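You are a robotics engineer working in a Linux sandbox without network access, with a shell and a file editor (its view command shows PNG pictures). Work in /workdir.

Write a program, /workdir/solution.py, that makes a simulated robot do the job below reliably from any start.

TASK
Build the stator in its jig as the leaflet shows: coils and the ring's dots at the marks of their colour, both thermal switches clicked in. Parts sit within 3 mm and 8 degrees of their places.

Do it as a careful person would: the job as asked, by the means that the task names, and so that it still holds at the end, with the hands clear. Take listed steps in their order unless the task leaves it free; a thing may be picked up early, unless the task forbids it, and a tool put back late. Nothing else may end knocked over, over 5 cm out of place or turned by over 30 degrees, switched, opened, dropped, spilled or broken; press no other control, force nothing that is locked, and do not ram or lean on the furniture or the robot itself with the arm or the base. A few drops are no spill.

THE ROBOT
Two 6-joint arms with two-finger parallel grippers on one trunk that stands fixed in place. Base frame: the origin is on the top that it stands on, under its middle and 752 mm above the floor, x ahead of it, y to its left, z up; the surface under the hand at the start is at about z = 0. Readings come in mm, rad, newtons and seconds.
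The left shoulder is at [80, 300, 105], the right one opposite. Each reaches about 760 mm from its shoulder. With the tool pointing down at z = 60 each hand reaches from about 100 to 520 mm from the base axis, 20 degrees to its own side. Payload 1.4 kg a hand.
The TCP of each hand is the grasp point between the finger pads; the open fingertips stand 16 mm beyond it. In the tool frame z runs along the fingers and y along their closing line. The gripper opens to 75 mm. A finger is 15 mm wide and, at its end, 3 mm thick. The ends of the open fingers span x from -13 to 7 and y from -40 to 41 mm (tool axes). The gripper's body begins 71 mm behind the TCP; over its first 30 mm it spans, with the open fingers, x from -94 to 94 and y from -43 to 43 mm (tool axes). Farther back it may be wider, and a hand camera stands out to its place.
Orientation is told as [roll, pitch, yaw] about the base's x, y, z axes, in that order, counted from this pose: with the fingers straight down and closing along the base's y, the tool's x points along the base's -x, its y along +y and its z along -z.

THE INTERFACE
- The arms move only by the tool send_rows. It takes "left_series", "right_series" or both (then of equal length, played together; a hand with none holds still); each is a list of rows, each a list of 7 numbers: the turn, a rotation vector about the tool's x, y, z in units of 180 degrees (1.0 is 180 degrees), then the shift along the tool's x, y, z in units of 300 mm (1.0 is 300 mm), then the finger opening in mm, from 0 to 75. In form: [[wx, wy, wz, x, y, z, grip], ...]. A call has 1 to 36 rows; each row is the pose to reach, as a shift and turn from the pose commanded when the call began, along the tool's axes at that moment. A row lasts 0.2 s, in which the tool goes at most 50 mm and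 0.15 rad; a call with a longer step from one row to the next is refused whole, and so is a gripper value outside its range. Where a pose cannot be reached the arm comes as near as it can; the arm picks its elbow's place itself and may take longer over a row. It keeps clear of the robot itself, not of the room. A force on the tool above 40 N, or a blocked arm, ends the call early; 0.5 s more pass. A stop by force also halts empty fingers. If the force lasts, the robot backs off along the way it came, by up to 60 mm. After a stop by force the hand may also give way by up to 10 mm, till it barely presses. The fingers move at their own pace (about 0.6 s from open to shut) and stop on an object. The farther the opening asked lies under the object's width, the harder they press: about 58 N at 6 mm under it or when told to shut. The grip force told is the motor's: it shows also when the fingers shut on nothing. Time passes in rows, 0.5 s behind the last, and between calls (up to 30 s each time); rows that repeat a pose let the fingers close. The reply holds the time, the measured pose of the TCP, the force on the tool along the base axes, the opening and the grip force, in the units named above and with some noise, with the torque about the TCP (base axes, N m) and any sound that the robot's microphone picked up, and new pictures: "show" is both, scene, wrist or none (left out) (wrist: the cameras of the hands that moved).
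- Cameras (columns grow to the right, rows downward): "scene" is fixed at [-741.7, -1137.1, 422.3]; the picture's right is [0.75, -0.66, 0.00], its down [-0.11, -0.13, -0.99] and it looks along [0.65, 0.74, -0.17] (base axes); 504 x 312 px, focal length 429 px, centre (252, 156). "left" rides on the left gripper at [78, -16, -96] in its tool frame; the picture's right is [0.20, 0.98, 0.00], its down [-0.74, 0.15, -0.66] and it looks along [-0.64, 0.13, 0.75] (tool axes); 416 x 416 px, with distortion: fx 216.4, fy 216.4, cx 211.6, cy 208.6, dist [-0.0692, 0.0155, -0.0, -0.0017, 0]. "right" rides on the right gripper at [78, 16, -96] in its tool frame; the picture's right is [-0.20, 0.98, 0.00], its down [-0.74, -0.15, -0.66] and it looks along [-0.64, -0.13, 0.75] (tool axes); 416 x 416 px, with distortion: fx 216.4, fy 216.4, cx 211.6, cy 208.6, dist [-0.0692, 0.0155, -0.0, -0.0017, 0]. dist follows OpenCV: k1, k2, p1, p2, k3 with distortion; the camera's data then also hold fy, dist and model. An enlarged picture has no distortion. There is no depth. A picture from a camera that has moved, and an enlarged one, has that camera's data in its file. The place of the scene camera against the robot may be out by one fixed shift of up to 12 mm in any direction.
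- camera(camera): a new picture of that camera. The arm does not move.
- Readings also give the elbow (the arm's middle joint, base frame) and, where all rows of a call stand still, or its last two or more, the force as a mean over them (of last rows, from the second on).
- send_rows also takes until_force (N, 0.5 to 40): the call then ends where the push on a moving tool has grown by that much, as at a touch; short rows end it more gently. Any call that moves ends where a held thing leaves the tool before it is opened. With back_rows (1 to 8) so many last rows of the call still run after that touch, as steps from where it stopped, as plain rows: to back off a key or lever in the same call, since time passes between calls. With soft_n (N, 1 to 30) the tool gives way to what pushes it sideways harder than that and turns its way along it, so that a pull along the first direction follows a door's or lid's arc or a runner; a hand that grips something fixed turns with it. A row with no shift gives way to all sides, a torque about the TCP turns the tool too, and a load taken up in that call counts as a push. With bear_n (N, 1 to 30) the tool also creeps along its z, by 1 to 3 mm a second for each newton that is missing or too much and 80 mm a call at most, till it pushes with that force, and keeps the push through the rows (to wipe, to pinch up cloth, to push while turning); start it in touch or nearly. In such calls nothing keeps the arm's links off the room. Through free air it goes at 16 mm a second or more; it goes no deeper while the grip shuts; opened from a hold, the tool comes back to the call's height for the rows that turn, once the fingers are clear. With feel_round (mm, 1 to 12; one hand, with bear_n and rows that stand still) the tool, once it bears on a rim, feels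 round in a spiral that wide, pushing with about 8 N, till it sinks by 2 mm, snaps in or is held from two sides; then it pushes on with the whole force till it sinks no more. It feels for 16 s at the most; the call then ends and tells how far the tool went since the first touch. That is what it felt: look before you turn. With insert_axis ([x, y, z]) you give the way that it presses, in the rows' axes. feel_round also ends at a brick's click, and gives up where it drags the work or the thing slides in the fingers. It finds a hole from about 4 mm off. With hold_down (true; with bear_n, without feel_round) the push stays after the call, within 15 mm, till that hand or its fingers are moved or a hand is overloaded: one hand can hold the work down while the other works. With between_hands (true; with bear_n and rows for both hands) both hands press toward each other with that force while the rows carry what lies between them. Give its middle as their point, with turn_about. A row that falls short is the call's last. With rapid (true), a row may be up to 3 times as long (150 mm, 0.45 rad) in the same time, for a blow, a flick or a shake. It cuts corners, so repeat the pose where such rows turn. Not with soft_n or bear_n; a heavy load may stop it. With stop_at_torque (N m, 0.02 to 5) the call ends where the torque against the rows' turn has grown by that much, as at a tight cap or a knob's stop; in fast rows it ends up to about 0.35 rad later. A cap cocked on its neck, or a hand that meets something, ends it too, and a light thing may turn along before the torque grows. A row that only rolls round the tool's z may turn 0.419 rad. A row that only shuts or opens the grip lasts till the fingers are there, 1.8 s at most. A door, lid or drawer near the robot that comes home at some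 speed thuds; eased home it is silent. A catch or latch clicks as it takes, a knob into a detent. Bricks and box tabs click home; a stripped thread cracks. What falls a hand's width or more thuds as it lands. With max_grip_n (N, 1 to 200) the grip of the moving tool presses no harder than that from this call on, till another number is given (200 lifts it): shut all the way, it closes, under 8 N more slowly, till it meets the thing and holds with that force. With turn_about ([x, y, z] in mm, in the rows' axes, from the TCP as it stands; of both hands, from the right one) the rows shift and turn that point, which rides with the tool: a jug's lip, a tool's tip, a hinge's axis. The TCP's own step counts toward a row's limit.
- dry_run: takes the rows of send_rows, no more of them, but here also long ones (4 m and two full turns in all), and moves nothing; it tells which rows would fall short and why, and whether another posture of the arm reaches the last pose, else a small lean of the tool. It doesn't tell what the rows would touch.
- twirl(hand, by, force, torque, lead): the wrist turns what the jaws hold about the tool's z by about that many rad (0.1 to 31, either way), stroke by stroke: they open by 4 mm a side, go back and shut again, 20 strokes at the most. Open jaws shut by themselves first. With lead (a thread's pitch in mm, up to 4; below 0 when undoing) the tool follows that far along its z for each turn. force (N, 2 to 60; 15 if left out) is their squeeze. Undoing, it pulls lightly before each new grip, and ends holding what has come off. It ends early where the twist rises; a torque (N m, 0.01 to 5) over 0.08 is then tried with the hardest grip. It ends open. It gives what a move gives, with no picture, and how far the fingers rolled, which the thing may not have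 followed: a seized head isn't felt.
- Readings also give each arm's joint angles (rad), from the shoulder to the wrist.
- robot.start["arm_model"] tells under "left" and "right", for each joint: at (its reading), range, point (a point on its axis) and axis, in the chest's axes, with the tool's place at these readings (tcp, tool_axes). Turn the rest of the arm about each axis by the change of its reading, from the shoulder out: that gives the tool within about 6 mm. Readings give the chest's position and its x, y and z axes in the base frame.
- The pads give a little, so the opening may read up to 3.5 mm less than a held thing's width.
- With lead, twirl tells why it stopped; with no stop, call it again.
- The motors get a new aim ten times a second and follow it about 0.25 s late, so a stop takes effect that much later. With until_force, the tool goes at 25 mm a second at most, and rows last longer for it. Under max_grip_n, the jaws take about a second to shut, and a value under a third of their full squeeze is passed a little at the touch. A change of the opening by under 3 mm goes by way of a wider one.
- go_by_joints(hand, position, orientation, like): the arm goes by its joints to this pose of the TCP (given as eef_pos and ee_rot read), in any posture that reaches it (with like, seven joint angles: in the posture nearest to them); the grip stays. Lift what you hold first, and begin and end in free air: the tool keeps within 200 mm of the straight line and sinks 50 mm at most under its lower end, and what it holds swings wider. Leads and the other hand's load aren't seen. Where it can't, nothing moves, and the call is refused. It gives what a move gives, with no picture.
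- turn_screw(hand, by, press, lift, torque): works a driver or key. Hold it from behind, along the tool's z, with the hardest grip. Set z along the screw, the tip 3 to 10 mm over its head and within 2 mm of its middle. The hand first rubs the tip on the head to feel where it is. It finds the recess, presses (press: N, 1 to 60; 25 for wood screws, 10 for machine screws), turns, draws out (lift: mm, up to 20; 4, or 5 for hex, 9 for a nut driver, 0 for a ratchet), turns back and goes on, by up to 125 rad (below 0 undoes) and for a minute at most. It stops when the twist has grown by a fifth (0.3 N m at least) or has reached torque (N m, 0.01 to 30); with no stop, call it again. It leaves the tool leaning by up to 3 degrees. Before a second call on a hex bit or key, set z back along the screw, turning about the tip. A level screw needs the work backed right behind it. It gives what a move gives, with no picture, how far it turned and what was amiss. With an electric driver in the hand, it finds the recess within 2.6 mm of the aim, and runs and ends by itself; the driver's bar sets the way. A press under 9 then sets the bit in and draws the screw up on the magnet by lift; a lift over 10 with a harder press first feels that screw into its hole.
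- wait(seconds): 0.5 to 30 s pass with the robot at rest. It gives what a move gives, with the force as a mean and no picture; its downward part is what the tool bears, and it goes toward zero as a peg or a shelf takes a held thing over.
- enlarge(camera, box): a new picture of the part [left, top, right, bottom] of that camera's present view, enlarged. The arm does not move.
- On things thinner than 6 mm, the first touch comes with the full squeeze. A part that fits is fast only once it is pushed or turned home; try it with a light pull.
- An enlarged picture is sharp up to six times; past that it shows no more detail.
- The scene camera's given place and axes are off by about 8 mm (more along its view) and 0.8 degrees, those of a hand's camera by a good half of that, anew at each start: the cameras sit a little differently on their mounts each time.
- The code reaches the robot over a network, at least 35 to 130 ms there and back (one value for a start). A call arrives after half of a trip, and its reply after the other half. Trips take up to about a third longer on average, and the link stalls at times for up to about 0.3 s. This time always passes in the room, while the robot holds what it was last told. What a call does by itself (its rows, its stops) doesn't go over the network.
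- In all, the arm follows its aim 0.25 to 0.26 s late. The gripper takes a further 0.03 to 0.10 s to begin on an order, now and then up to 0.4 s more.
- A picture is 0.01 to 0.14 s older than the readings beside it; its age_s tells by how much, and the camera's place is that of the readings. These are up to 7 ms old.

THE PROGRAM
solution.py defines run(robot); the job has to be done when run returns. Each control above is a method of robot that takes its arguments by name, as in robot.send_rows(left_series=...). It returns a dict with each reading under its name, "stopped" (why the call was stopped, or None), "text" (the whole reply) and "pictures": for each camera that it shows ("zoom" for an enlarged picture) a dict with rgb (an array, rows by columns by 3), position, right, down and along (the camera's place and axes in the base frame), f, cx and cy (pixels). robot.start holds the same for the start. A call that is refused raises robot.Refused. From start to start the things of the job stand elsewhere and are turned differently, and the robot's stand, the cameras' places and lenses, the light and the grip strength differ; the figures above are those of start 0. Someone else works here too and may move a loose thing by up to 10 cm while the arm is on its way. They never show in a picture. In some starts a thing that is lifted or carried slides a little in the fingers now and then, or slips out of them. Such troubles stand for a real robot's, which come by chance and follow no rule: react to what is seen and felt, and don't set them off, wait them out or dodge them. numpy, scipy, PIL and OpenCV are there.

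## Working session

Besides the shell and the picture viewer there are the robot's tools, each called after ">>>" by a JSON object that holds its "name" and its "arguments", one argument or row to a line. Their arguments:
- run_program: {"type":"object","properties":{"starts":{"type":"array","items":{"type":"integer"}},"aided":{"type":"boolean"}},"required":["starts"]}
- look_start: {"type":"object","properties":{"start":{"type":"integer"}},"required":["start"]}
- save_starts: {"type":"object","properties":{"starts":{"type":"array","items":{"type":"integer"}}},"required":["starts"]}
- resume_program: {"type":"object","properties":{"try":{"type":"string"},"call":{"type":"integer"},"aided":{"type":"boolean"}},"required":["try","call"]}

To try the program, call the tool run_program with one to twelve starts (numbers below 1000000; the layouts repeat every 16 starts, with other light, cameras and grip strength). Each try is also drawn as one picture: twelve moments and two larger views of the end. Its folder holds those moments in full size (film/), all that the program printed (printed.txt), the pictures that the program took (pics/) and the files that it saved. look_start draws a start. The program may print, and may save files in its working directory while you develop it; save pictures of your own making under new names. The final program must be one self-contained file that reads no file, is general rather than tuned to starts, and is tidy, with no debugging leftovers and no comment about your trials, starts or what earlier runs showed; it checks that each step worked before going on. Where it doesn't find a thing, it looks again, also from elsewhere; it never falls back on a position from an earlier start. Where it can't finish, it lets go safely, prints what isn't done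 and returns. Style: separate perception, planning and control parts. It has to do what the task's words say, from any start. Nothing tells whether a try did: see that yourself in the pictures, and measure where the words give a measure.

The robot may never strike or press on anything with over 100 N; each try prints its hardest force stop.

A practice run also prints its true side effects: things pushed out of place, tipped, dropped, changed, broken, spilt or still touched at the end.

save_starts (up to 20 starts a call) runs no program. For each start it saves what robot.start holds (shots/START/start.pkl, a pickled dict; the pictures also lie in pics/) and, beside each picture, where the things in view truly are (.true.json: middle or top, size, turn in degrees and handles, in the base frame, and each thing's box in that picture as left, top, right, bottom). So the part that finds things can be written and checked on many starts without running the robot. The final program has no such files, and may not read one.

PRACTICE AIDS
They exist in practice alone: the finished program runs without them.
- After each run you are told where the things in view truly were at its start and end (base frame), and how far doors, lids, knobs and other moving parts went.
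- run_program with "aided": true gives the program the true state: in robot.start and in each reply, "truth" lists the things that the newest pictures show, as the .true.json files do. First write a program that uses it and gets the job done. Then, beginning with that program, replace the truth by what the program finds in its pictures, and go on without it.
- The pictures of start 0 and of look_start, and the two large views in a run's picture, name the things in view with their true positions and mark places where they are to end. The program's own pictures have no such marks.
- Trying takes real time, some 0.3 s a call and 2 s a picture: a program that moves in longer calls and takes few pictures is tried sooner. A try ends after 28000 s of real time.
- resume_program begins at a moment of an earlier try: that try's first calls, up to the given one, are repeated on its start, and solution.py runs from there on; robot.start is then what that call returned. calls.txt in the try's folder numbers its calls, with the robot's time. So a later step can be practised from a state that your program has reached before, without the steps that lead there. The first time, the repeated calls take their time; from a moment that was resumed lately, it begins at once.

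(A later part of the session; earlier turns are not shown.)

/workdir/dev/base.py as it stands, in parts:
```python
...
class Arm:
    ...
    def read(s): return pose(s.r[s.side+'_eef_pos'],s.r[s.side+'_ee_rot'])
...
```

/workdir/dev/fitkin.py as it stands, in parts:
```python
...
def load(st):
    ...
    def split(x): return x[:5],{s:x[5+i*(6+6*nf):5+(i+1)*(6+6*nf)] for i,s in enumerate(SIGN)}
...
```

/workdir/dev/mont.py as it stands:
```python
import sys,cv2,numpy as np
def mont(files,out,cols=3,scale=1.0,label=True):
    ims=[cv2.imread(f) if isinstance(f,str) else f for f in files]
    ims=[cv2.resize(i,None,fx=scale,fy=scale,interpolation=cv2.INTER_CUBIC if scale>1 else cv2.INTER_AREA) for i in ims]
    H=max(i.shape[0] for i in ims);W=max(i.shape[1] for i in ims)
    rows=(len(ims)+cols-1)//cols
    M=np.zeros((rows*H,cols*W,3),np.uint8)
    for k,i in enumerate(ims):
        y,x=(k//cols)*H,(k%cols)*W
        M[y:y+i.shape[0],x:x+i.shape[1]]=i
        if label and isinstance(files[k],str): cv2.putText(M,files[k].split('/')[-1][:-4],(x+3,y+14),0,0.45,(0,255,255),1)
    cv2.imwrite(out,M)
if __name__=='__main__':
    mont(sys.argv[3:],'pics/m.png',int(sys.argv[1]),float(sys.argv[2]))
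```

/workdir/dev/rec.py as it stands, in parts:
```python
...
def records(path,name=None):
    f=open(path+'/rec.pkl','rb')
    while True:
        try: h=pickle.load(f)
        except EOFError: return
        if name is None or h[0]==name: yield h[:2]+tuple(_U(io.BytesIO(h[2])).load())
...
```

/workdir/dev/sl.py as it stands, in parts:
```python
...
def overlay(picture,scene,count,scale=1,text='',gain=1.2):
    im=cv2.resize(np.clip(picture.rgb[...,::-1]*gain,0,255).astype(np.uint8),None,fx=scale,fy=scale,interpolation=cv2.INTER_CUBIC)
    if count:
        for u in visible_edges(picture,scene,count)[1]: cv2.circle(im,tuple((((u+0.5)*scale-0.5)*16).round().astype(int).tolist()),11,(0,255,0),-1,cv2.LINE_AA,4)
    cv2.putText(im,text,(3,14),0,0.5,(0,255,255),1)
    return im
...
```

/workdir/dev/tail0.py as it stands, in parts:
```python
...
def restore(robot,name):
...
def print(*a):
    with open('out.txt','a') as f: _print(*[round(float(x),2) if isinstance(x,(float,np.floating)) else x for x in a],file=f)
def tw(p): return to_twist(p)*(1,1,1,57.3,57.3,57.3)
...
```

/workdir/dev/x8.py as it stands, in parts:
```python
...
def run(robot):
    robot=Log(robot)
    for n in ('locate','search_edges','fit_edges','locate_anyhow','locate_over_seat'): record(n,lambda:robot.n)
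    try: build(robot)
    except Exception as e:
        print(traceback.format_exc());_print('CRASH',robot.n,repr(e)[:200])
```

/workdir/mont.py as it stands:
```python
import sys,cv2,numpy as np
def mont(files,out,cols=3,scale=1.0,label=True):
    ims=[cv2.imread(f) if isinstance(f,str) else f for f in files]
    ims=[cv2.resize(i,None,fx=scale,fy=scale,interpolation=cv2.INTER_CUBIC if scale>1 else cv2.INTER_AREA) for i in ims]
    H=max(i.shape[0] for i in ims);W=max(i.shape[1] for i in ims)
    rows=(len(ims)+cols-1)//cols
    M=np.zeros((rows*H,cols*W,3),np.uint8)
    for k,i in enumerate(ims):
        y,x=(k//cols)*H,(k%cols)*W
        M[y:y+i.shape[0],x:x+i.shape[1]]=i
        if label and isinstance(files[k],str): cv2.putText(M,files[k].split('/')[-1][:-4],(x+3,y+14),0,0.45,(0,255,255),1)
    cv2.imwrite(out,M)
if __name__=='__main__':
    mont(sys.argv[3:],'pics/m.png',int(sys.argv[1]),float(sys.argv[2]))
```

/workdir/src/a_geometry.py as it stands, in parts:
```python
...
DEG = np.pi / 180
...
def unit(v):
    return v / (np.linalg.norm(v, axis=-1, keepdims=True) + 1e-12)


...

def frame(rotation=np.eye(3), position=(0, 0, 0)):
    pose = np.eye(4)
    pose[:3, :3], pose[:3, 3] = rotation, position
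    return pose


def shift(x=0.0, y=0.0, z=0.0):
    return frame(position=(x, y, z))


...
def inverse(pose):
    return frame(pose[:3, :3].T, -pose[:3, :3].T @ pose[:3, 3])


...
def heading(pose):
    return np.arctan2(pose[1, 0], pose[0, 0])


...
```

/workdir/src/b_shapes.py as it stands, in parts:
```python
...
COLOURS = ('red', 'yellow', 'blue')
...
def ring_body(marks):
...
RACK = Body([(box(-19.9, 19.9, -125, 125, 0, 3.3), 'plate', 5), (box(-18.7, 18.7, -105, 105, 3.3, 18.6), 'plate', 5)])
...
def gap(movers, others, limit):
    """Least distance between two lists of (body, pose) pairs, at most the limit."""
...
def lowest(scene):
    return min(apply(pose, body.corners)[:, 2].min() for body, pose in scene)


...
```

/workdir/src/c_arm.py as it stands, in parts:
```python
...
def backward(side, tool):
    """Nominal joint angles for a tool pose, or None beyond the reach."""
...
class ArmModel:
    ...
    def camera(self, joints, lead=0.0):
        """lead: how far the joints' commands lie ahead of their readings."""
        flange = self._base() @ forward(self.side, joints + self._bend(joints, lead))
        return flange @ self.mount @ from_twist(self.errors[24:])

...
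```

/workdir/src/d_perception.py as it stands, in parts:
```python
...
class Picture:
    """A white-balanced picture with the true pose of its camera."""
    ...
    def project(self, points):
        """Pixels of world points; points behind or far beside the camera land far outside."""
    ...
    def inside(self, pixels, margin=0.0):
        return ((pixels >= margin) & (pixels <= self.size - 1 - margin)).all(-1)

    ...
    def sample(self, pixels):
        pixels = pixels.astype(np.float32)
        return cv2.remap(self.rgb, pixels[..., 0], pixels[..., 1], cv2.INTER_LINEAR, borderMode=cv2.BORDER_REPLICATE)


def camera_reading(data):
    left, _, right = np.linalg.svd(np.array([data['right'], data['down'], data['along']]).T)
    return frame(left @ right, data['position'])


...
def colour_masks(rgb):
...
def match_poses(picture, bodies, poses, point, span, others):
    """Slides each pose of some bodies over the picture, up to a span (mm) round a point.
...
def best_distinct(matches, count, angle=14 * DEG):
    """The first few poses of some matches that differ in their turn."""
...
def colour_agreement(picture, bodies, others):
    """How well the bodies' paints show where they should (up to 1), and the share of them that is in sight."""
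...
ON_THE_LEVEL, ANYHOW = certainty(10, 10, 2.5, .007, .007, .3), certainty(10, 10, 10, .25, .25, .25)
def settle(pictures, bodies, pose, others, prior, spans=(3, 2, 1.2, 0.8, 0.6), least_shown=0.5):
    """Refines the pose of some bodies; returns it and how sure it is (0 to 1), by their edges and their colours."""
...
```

```bash
cd /workdir && cat > dev/t.py <<'E'
exec(open('/workdir/dev/sl.py').read())
ims=[]
for name,n,a,k,r in records('/workdir/runs/037_start1','locate_anyhow'):
    if n in (529,558):
        pictures,body,resting,tilt,point,others=a
        for p in pictures: ims.append(overlay(p,[],0,text=str(n)))
        if n==529:
          for p in pictures:
            bodies=[(body,np.eye(4))]
            m=match_poses(p,bodies,resting,point,40,p.hand+others)
            for s in best_distinct(m,3):
                pose,su=settle([p],bodies,s,others,ANYHOW)
                print(tw(s),tw(pose),su,gap([(body,pose)],others,lowest([(body,pose)])))
for name,n,a,k,r in records('/workdir/runs/037_start9'):
    if n in (432,433) and name in('search_edges','locate'):
        p=a[0][0] if name=='search_edges' else a[0]
        ims.append(overlay(p,[(b,a[0][1]@q) for b,q in a[0][2]] if name=='search_edges' else [],int(name=='search_edges'),text=str(n)))
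mont(ims,'/workdir/pics/m.png',3,1)
print(lowest([(ring_body(COLOURS*2),np.eye(4))]))
E
python3 dev/t.py; grep -vE "world|guide" runs/037_start9/out.txt | awk '/wedge: it is not where/{f=1} f' | head -40 | cut -c1-220
```

```text
[ 217.84 -254.91   -6.      0.      0.     12.  ] [ 216.48 -257.91   -1.11    0.33   -0.2    11.5 ] 0.7857369255150554 4.598282657620123
[ 217.84 -254.91   -6.      0.      0.     36.  ] [ 216.48 -258.19   -0.09   -1.55    1.51   35.62] 0.22375384286285627 4.484297675538938
[ 217.84 -254.91   -6.      0.      0.    168.01] [ 216.65 -258.26    0.15   -0.12    3.13  168.75] 0.24023199023199018 4.665541276472291
[ 218.22 -259.93   -6.      0.      0.     12.  ] [ 216.32 -258.77   -0.7    -0.44    0.02   11.52] 0.7773202407348748 4.993747187032102
[ 218.22 -259.93   -6.      0.      0.    168.01] [ 216.7  -259.47   -1.86    1.01    1.94  169.35] 0.24788996561425447 3.033121357979013
[ 218.22 -259.93   -6.      0.      0.     36.  ] [ 216.88 -259.62   -2.32   -0.48   -0.49   34.45] 0.23370657479184614 3.1730619183619244
6.0
wedge: it is not where it was
 examine wedge [ 380.84 -318.     20.05] 0.0 False 439
 examine wedge [385.59 593.69  12.  ] 0.0 False 456
 examine wedge [361.08 595.41  12.  ] 0.0 False 462
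 examine wedge [108.62 596.55  12.  ] 0.0 False 466
 examine wedge [465.58 593.12  12.  ] 0.0 False 472
 examine wedge [ 463.17 -709.73   12.  ] 0.54 (array([ 530.48, -767.01,   28.88]), array([-0.01, -0.  ,  1.  ]), np.float64(87.65517278343829)) 485
wedge: there is no way to carry it
 examine wedge [ 467.75 -707.     12.  ] 0.36 (array([ 525.07, -763.97,   32.19]), array([-0.  ,  0.03,  1.  ]), np.float64(83.41342646190968)) 493
 examine wedge [ 376.99 -319.56   19.11] 0.0 False 497
 examine wedge [ 115.7  -713.29   12.  ] 0.0 False 503
 examine wedge [ 239.79 -716.33   12.  ] 0.0 False 509
 examine wedge [ 419.33 -409.52   12.  ] 0.37 (array([ 401.74, -411.2 ,   33.61]), array([0.  , 0.02, 1.  ]), np.float64(-0.625615124188115)) 513
 examine wedge [ 413.01 -437.89   12.  ] 0.36 (array([ 399.35, -415.02,   30.78]), array([0.06, 0.07, 1.  ]), np.float64(179.47232533702058)) 519
 examine wedge [388.8  592.17  12.  ] 0.0 False 532
 examine wedge [113.56 596.45  12.  ] 0.0 False 538
 examine wedge [461.7  594.34  12.  ] 0.0 False 544
 examine wedge [ 379.35 -298.77   21.66] 0.0 False 551
 examine wedge [  89.18 -713.1    12.  ] 0.0 False 573
wedge: it is nowhere to be seen
 examine wedge [ 378.06 -722.55   12.  ] 0.0 False 595
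 examine wedge [ 487.98 -708.79   12.  ] 0.36 (array([ 538.32, -757.14,   32.06]), array([-0.,  0.,  1.]), np.float64(143.22281411839433)) 601
 examine wedge [ 376.99 -320.13   19.17] 0.0 False 605
 examine wedge [ 123.3  -711.98   12.  ] 0.0 False 611
 examine wedge [ 465.56 -717.23   12.  ] 0.0 False 617
 examine wedge [ 240.32 -716.64   12.  ] 0.0 False 621
 examine wedge [ 418.16 -409.25   12.  ] 0.4 (array([ 401.26, -411.84,   32.27]), array([-0.01, -0.01,  1.  ]), np.float64(179.19495645328243)) 625
 examine wedge [ 413.61 -437.56   12.  ] 0.36 (array([ 399.58, -414.42,   31.34]), array([-0.04, -0.06,  1.  ]), np.float64(-0.3503681187369846)) 631
 examine wedge [381.87 592.66  12.  ] 0.0 False 644
 examine wedge [111.5  596.64  12.  ] 0.0 False 650
 examine wedge [471.39 591.34  12.  ] 0.0 False 656
 examine wedge [443.58 597.23  12.  ] 0.0 False 676
 examine wedge [  91.17 -713.47   12.  ] 0.0 False 683
 examine wedge [-141.65  347.88   12.  ] 0.0 False 695
wedge: it is nowhere to be seen
 examine wedge [ 462.23 -710.57   12.  ] 0.39 (array([ 527.45, -758.72,   30.36]), array([-0.01, -0.02,  1.  ]), np.float64(92.96007510776364)) 710
 examine wedge [ 376.99 -320.18   18.86] 0.0 False 714
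 examine wedge [ 120.33 -712.42   12.  ] 0.0 False 720
 examine wedge [ 240.97 -716.2    12.  ] 0.0 False 726
 examine wedge [ 418.75 -409.36   12.  ] 0.37 (array([ 400.99, -412.02,   33.06]), array([0., 0., 1.]), np.float64(-0.5337849324312646)) 730
```

View /workdir/pics/m.png

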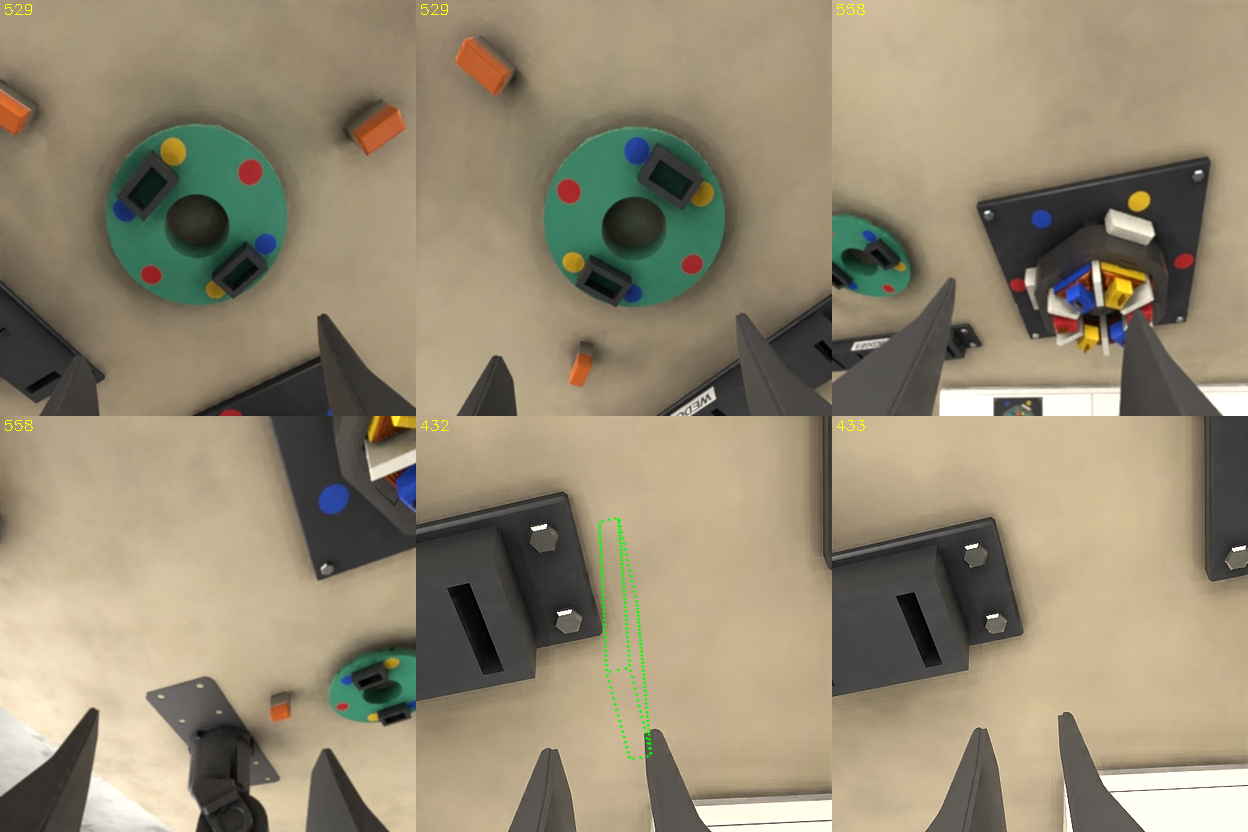

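```bash
cd /workdir && sed -n '590,602p' runs/037_start1/calls.txt | cut -c1-200; ls runs/037_start1/pics | head -3; ls runs/037_start1/pics | wc -l; grep -n "^rack" runs/037_start*/out.txt; cat > dev/t.py <<'E'
exec(open('/workdir/dev/sl.py').read())
ims=[]
for name,n,a,k,r in records('/workdir/runs/037_start9','locate'):
    if a[1][0][0] is RACK:
        p=a[0];ims.append(overlay(p,[(b,r[0]@q) for b,q in a[1]],7,text=str(n)))
        for d in(-36,0,36):
            print(d,settle([p],a[1],r[0]@shift(0,d),a[5],ON_THE_LEVEL)[1],colour_agreement(p,[(b,r[0]@shift(0,d)@q) for b,q in a[1]],p.hand))
ims.append(cv2.imread(glob.glob('/workdir/shots/1/pics/*scene.png')[0]))
ims.append(cv2.imread(glob.glob('/workdir/shots/14/pics/*scene.png')[0]))
ims.append(cv2.imread(glob.glob('/workdir/shots/4/pics/*scene.png')[0]))
mont(ims,'/workdir/pics/m.png',2,1.4)
E
python3 dev/t.py
```

```text
590 1453.3 s camera
591 1458.3 s send_rows
592 1458.4 s camera
593 1461.8 s send_rows
594 1461.9 s camera
595 1464.8 s send_rows
596 1464.9 s camera
597 1467.8 s send_rows
598 1468.6 s go_by_joints
599 1470.5 s send_rows
600 1471.2 s go_by_joints
601 1476.4 s send_rows
602 1476.5 s enlarge
000_left.json
000_left.png
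000_right.json
1304
runs/037_start1/out.txt:5:rack [ 334.88 -317.04   15.  ] [ 342.68 -325.04   -0.49] -1 0.96
runs/037_start2/out.txt:4:rack [ 382.37 -225.85   15.  ] [ 400.08 -209.33   -7.01] 0 0.3
runs/037_start2/out.txt:5:rack [ 400.08 -209.33   15.  ] [ 392.67 -214.7    -0.11] 1 0.89
runs/037_start3/out.txt:5:rack [ 382.17 -309.81   15.  ] [ 392.04 -267.99   -0.25] 0 0.98
runs/037_start9/out.txt:5:rack [ 390.28 -324.93   15.  ] [ 401.68 -286.71   -0.03] 0 0.93
-36 0.9338461538461539 (np.float32(0.6827545), np.float64(0.75))
0 0.9301343570057582 (np.float32(0.64862007), np.float64(0.7584745762711864))
36 0.9374212515749686 (np.float32(0.6898938), np.float64(0.6887966804979253))
```

View /workdir/pics/m.png

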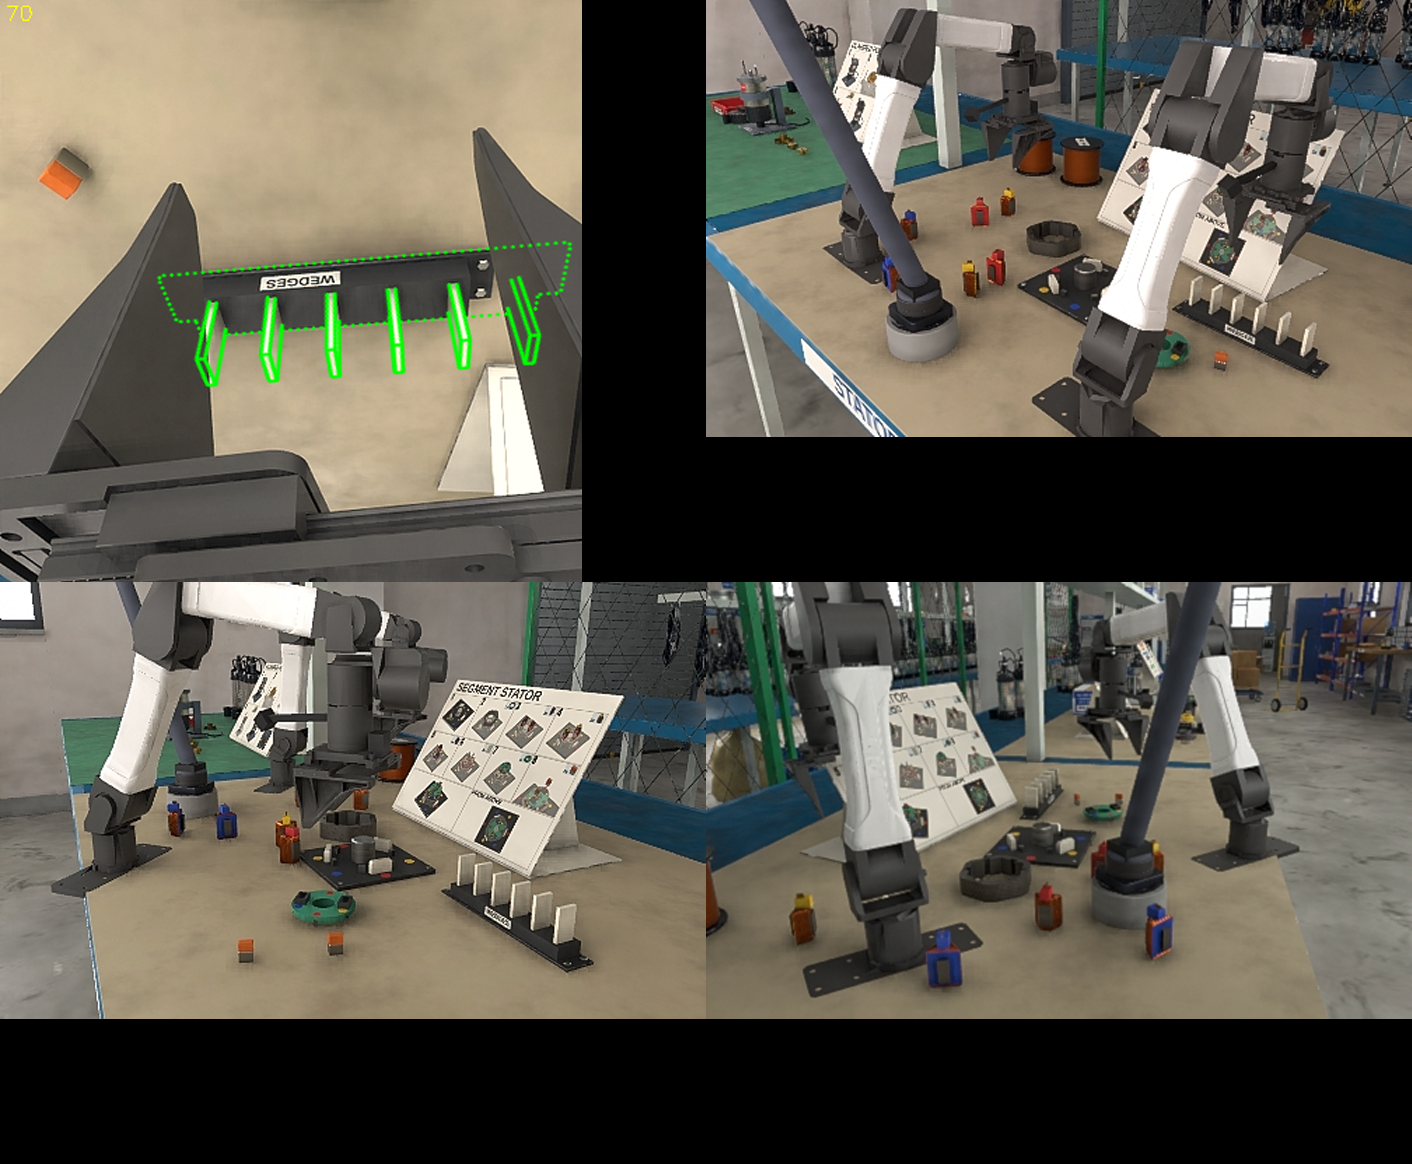

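```bash
cd /workdir && cat > dev/topview.py <<'E'
exec(open('/workdir/dev/sl.py').read())
def topview(run,side_filter=None):
    cell=restore(None,sorted(glob.glob(run+'/state*.pkl'),key=lambda f:int(f.split('state')[1][:-4]))[0])
    xs=np.arange(-400,1000,3.);ys=np.arange(-900,900,3.)
    grid=np.stack([*np.meshgrid(xs,ys,indexing='ij'),np.zeros((len(xs),len(ys)))],-1)
    stack=[]
    for f in sorted(glob.glob(run+'/pics/*_left.json')+glob.glob(run+'/pics/*_right.json'))[2:140]:
        d=json.load(open(f));side='left' if 'left' in f else 'right';arm=cell.arms[side]
        d=d.get('camera',d) if isinstance(d.get('camera'),dict) else d
        d['rgb']=cv2.imread(f[:-4]+'png')[...,::-1]
        for k in('position','right','down','along'): d[k]=np.array(d[k])
        j=backward(side,camera_reading(d)@inverse(arm.model.nominal_mount))
        if j is None: continue
        p=Picture(d,arm.model.camera(j),arm.balance);px=p.project(grid);ok=p.inside(px)&(px[...,1]<300)&(unit(grid-p.eye)[...,2]<-0.3)
        im=p.sample(px);b=colour_masks(im)['bench']
        stack.append((ok,b,im.astype(np.float16)))
    out=np.zeros(grid.shape,np.float32);n=np.zeros(grid.shape[:2]);nb=n.copy()
    for ok,b,im in stack: out[ok]+=im[ok];n+=ok;nb+=ok&b
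    out/=np.maximum(n,1)[...,None];out[(nb==0)&(n>0)]*=(1,.6,1)
    im=np.clip(out,0,255).astype(np.uint8)[::-1,::-1,::-1].copy()
    for v in range(-800,900,200): cv2.line(im,(int((897-v)/3),0),(int((897-v)/3),999),(0,120,0),1);cv2.putText(im,str(v),(int((897-v)/3),460),0,.35,(0,255,255))
    for v in range(-200,900,200): cv2.line(im,(0,int((998-v)/3)),(999,int((998-v)/3)),(0,120,0),1);cv2.putText(im,str(v),(0,int((998-v)/3)),0,.35,(0,255,255))
    cv2.putText(im,run[-11:]+str(cell.bench.jig[:2,3].round())+str(round(heading(cell.bench.jig)/DEG)),(3,14),0,.5,(0,255,255))
    return im
mont([topview('/workdir/runs/'+r) for r in sys.argv[1:]],'/workdir/pics/m.png',2,1.15)
E
cat runs/037_start1/pics/001_left.json | head -c 600; python3 dev/topview.py 037_start1 037_start9 031_start14 031_start4
```

```text
cat: runs/037_start1/pics/001_left.json: No such file or directory
Traceback (most recent call last):
  File "/workdir/dev/topview.py", line 25, in <module>
    mont([topview('/workdir/runs/'+r) for r in sys.argv[1:]],'/workdir/pics/m.png',2,1.15)
          ~~~~~~~^^^^^^^^^^^^^^^^^^^^
  File "/workdir/dev/topview.py", line 23, in topview
    cv2.putText(im,run[-11:]+str(cell.bench.jig[:2,3].round())+str(round(heading(cell.bench.jig)/DEG)),(3,14),0,.5,(0,255,255))
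                                 ~~~~~~~~~~~~~~^^^^^^
TypeError: 'NoneType' object is not subscriptable
```

View /workdir/pics/m.png

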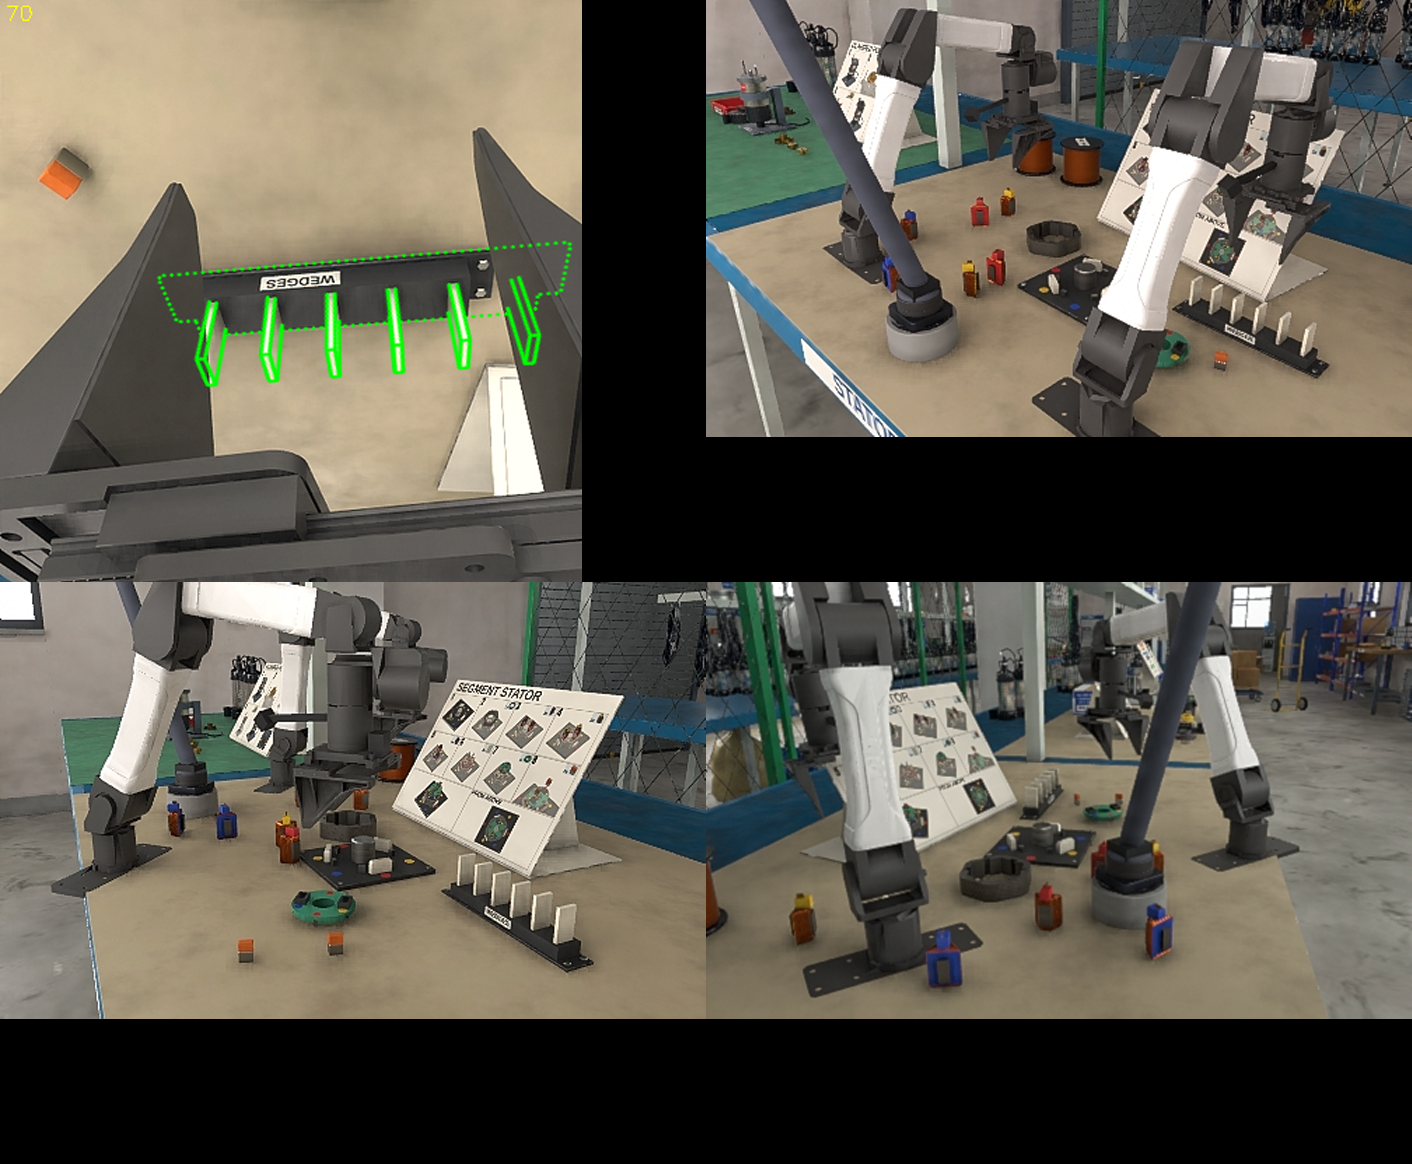

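```bash
cd /workdir && ls runs/037_start1/pics | sed -n '5,14p'; f=$(ls runs/037_start1/pics/*.json | sed -n 6p); head -c 500 $f; ls runs/031_start4/*.pkl runs/031_start14/*.pkl
```

```text
000_scene.json
000_scene.png
004_left.json
004_left.png
007_left.json
007_left.png
009_left.json
009_left.png
011_left.json
011_left.png
{"position": [132.6, 237.9, 246.8], "right": [0.3421, 0.9396, -0.0014], "down": [0.7136, -0.2589, 0.6509], "along": [0.6113, -0.2237, -0.7591], "f": 216.4, "cx": 211.6, "cy": 208.6, "fy": 216.4, "dist": [-0.0692, 0.0155, -0.0, -0.0017, 0], "model": "radial", "age_s": 0.033}runs/031_start14/rec.pkl
runs/031_start14/state28.pkl
runs/031_start4/arrivals.pkl
runs/031_start4/rec.pkl
runs/031_start4/state106.pkl
runs/031_start4/state138.pkl
runs/031_start4/state168.pkl
runs/031_start4/state197.pkl
runs/031_start4/state222.pkl
runs/031_start4/state235.pkl
runs/031_start4/state247.pkl
runs/031_start4/state259.pkl
runs/031_start4/state271.pkl
runs/031_start4/state283.pkl
runs/031_start4/state286.pkl
runs/031_start4/state301.pkl
runs/031_start4/state313.pkl
```

```bash
cd /workdir && sed -i 's/\[2:140\]/[2:700:2]/' dev/topview.py && python3 dev/topview.py 037_start1 037_start9 037_start2 031_start4
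```

```text
(no output)
```

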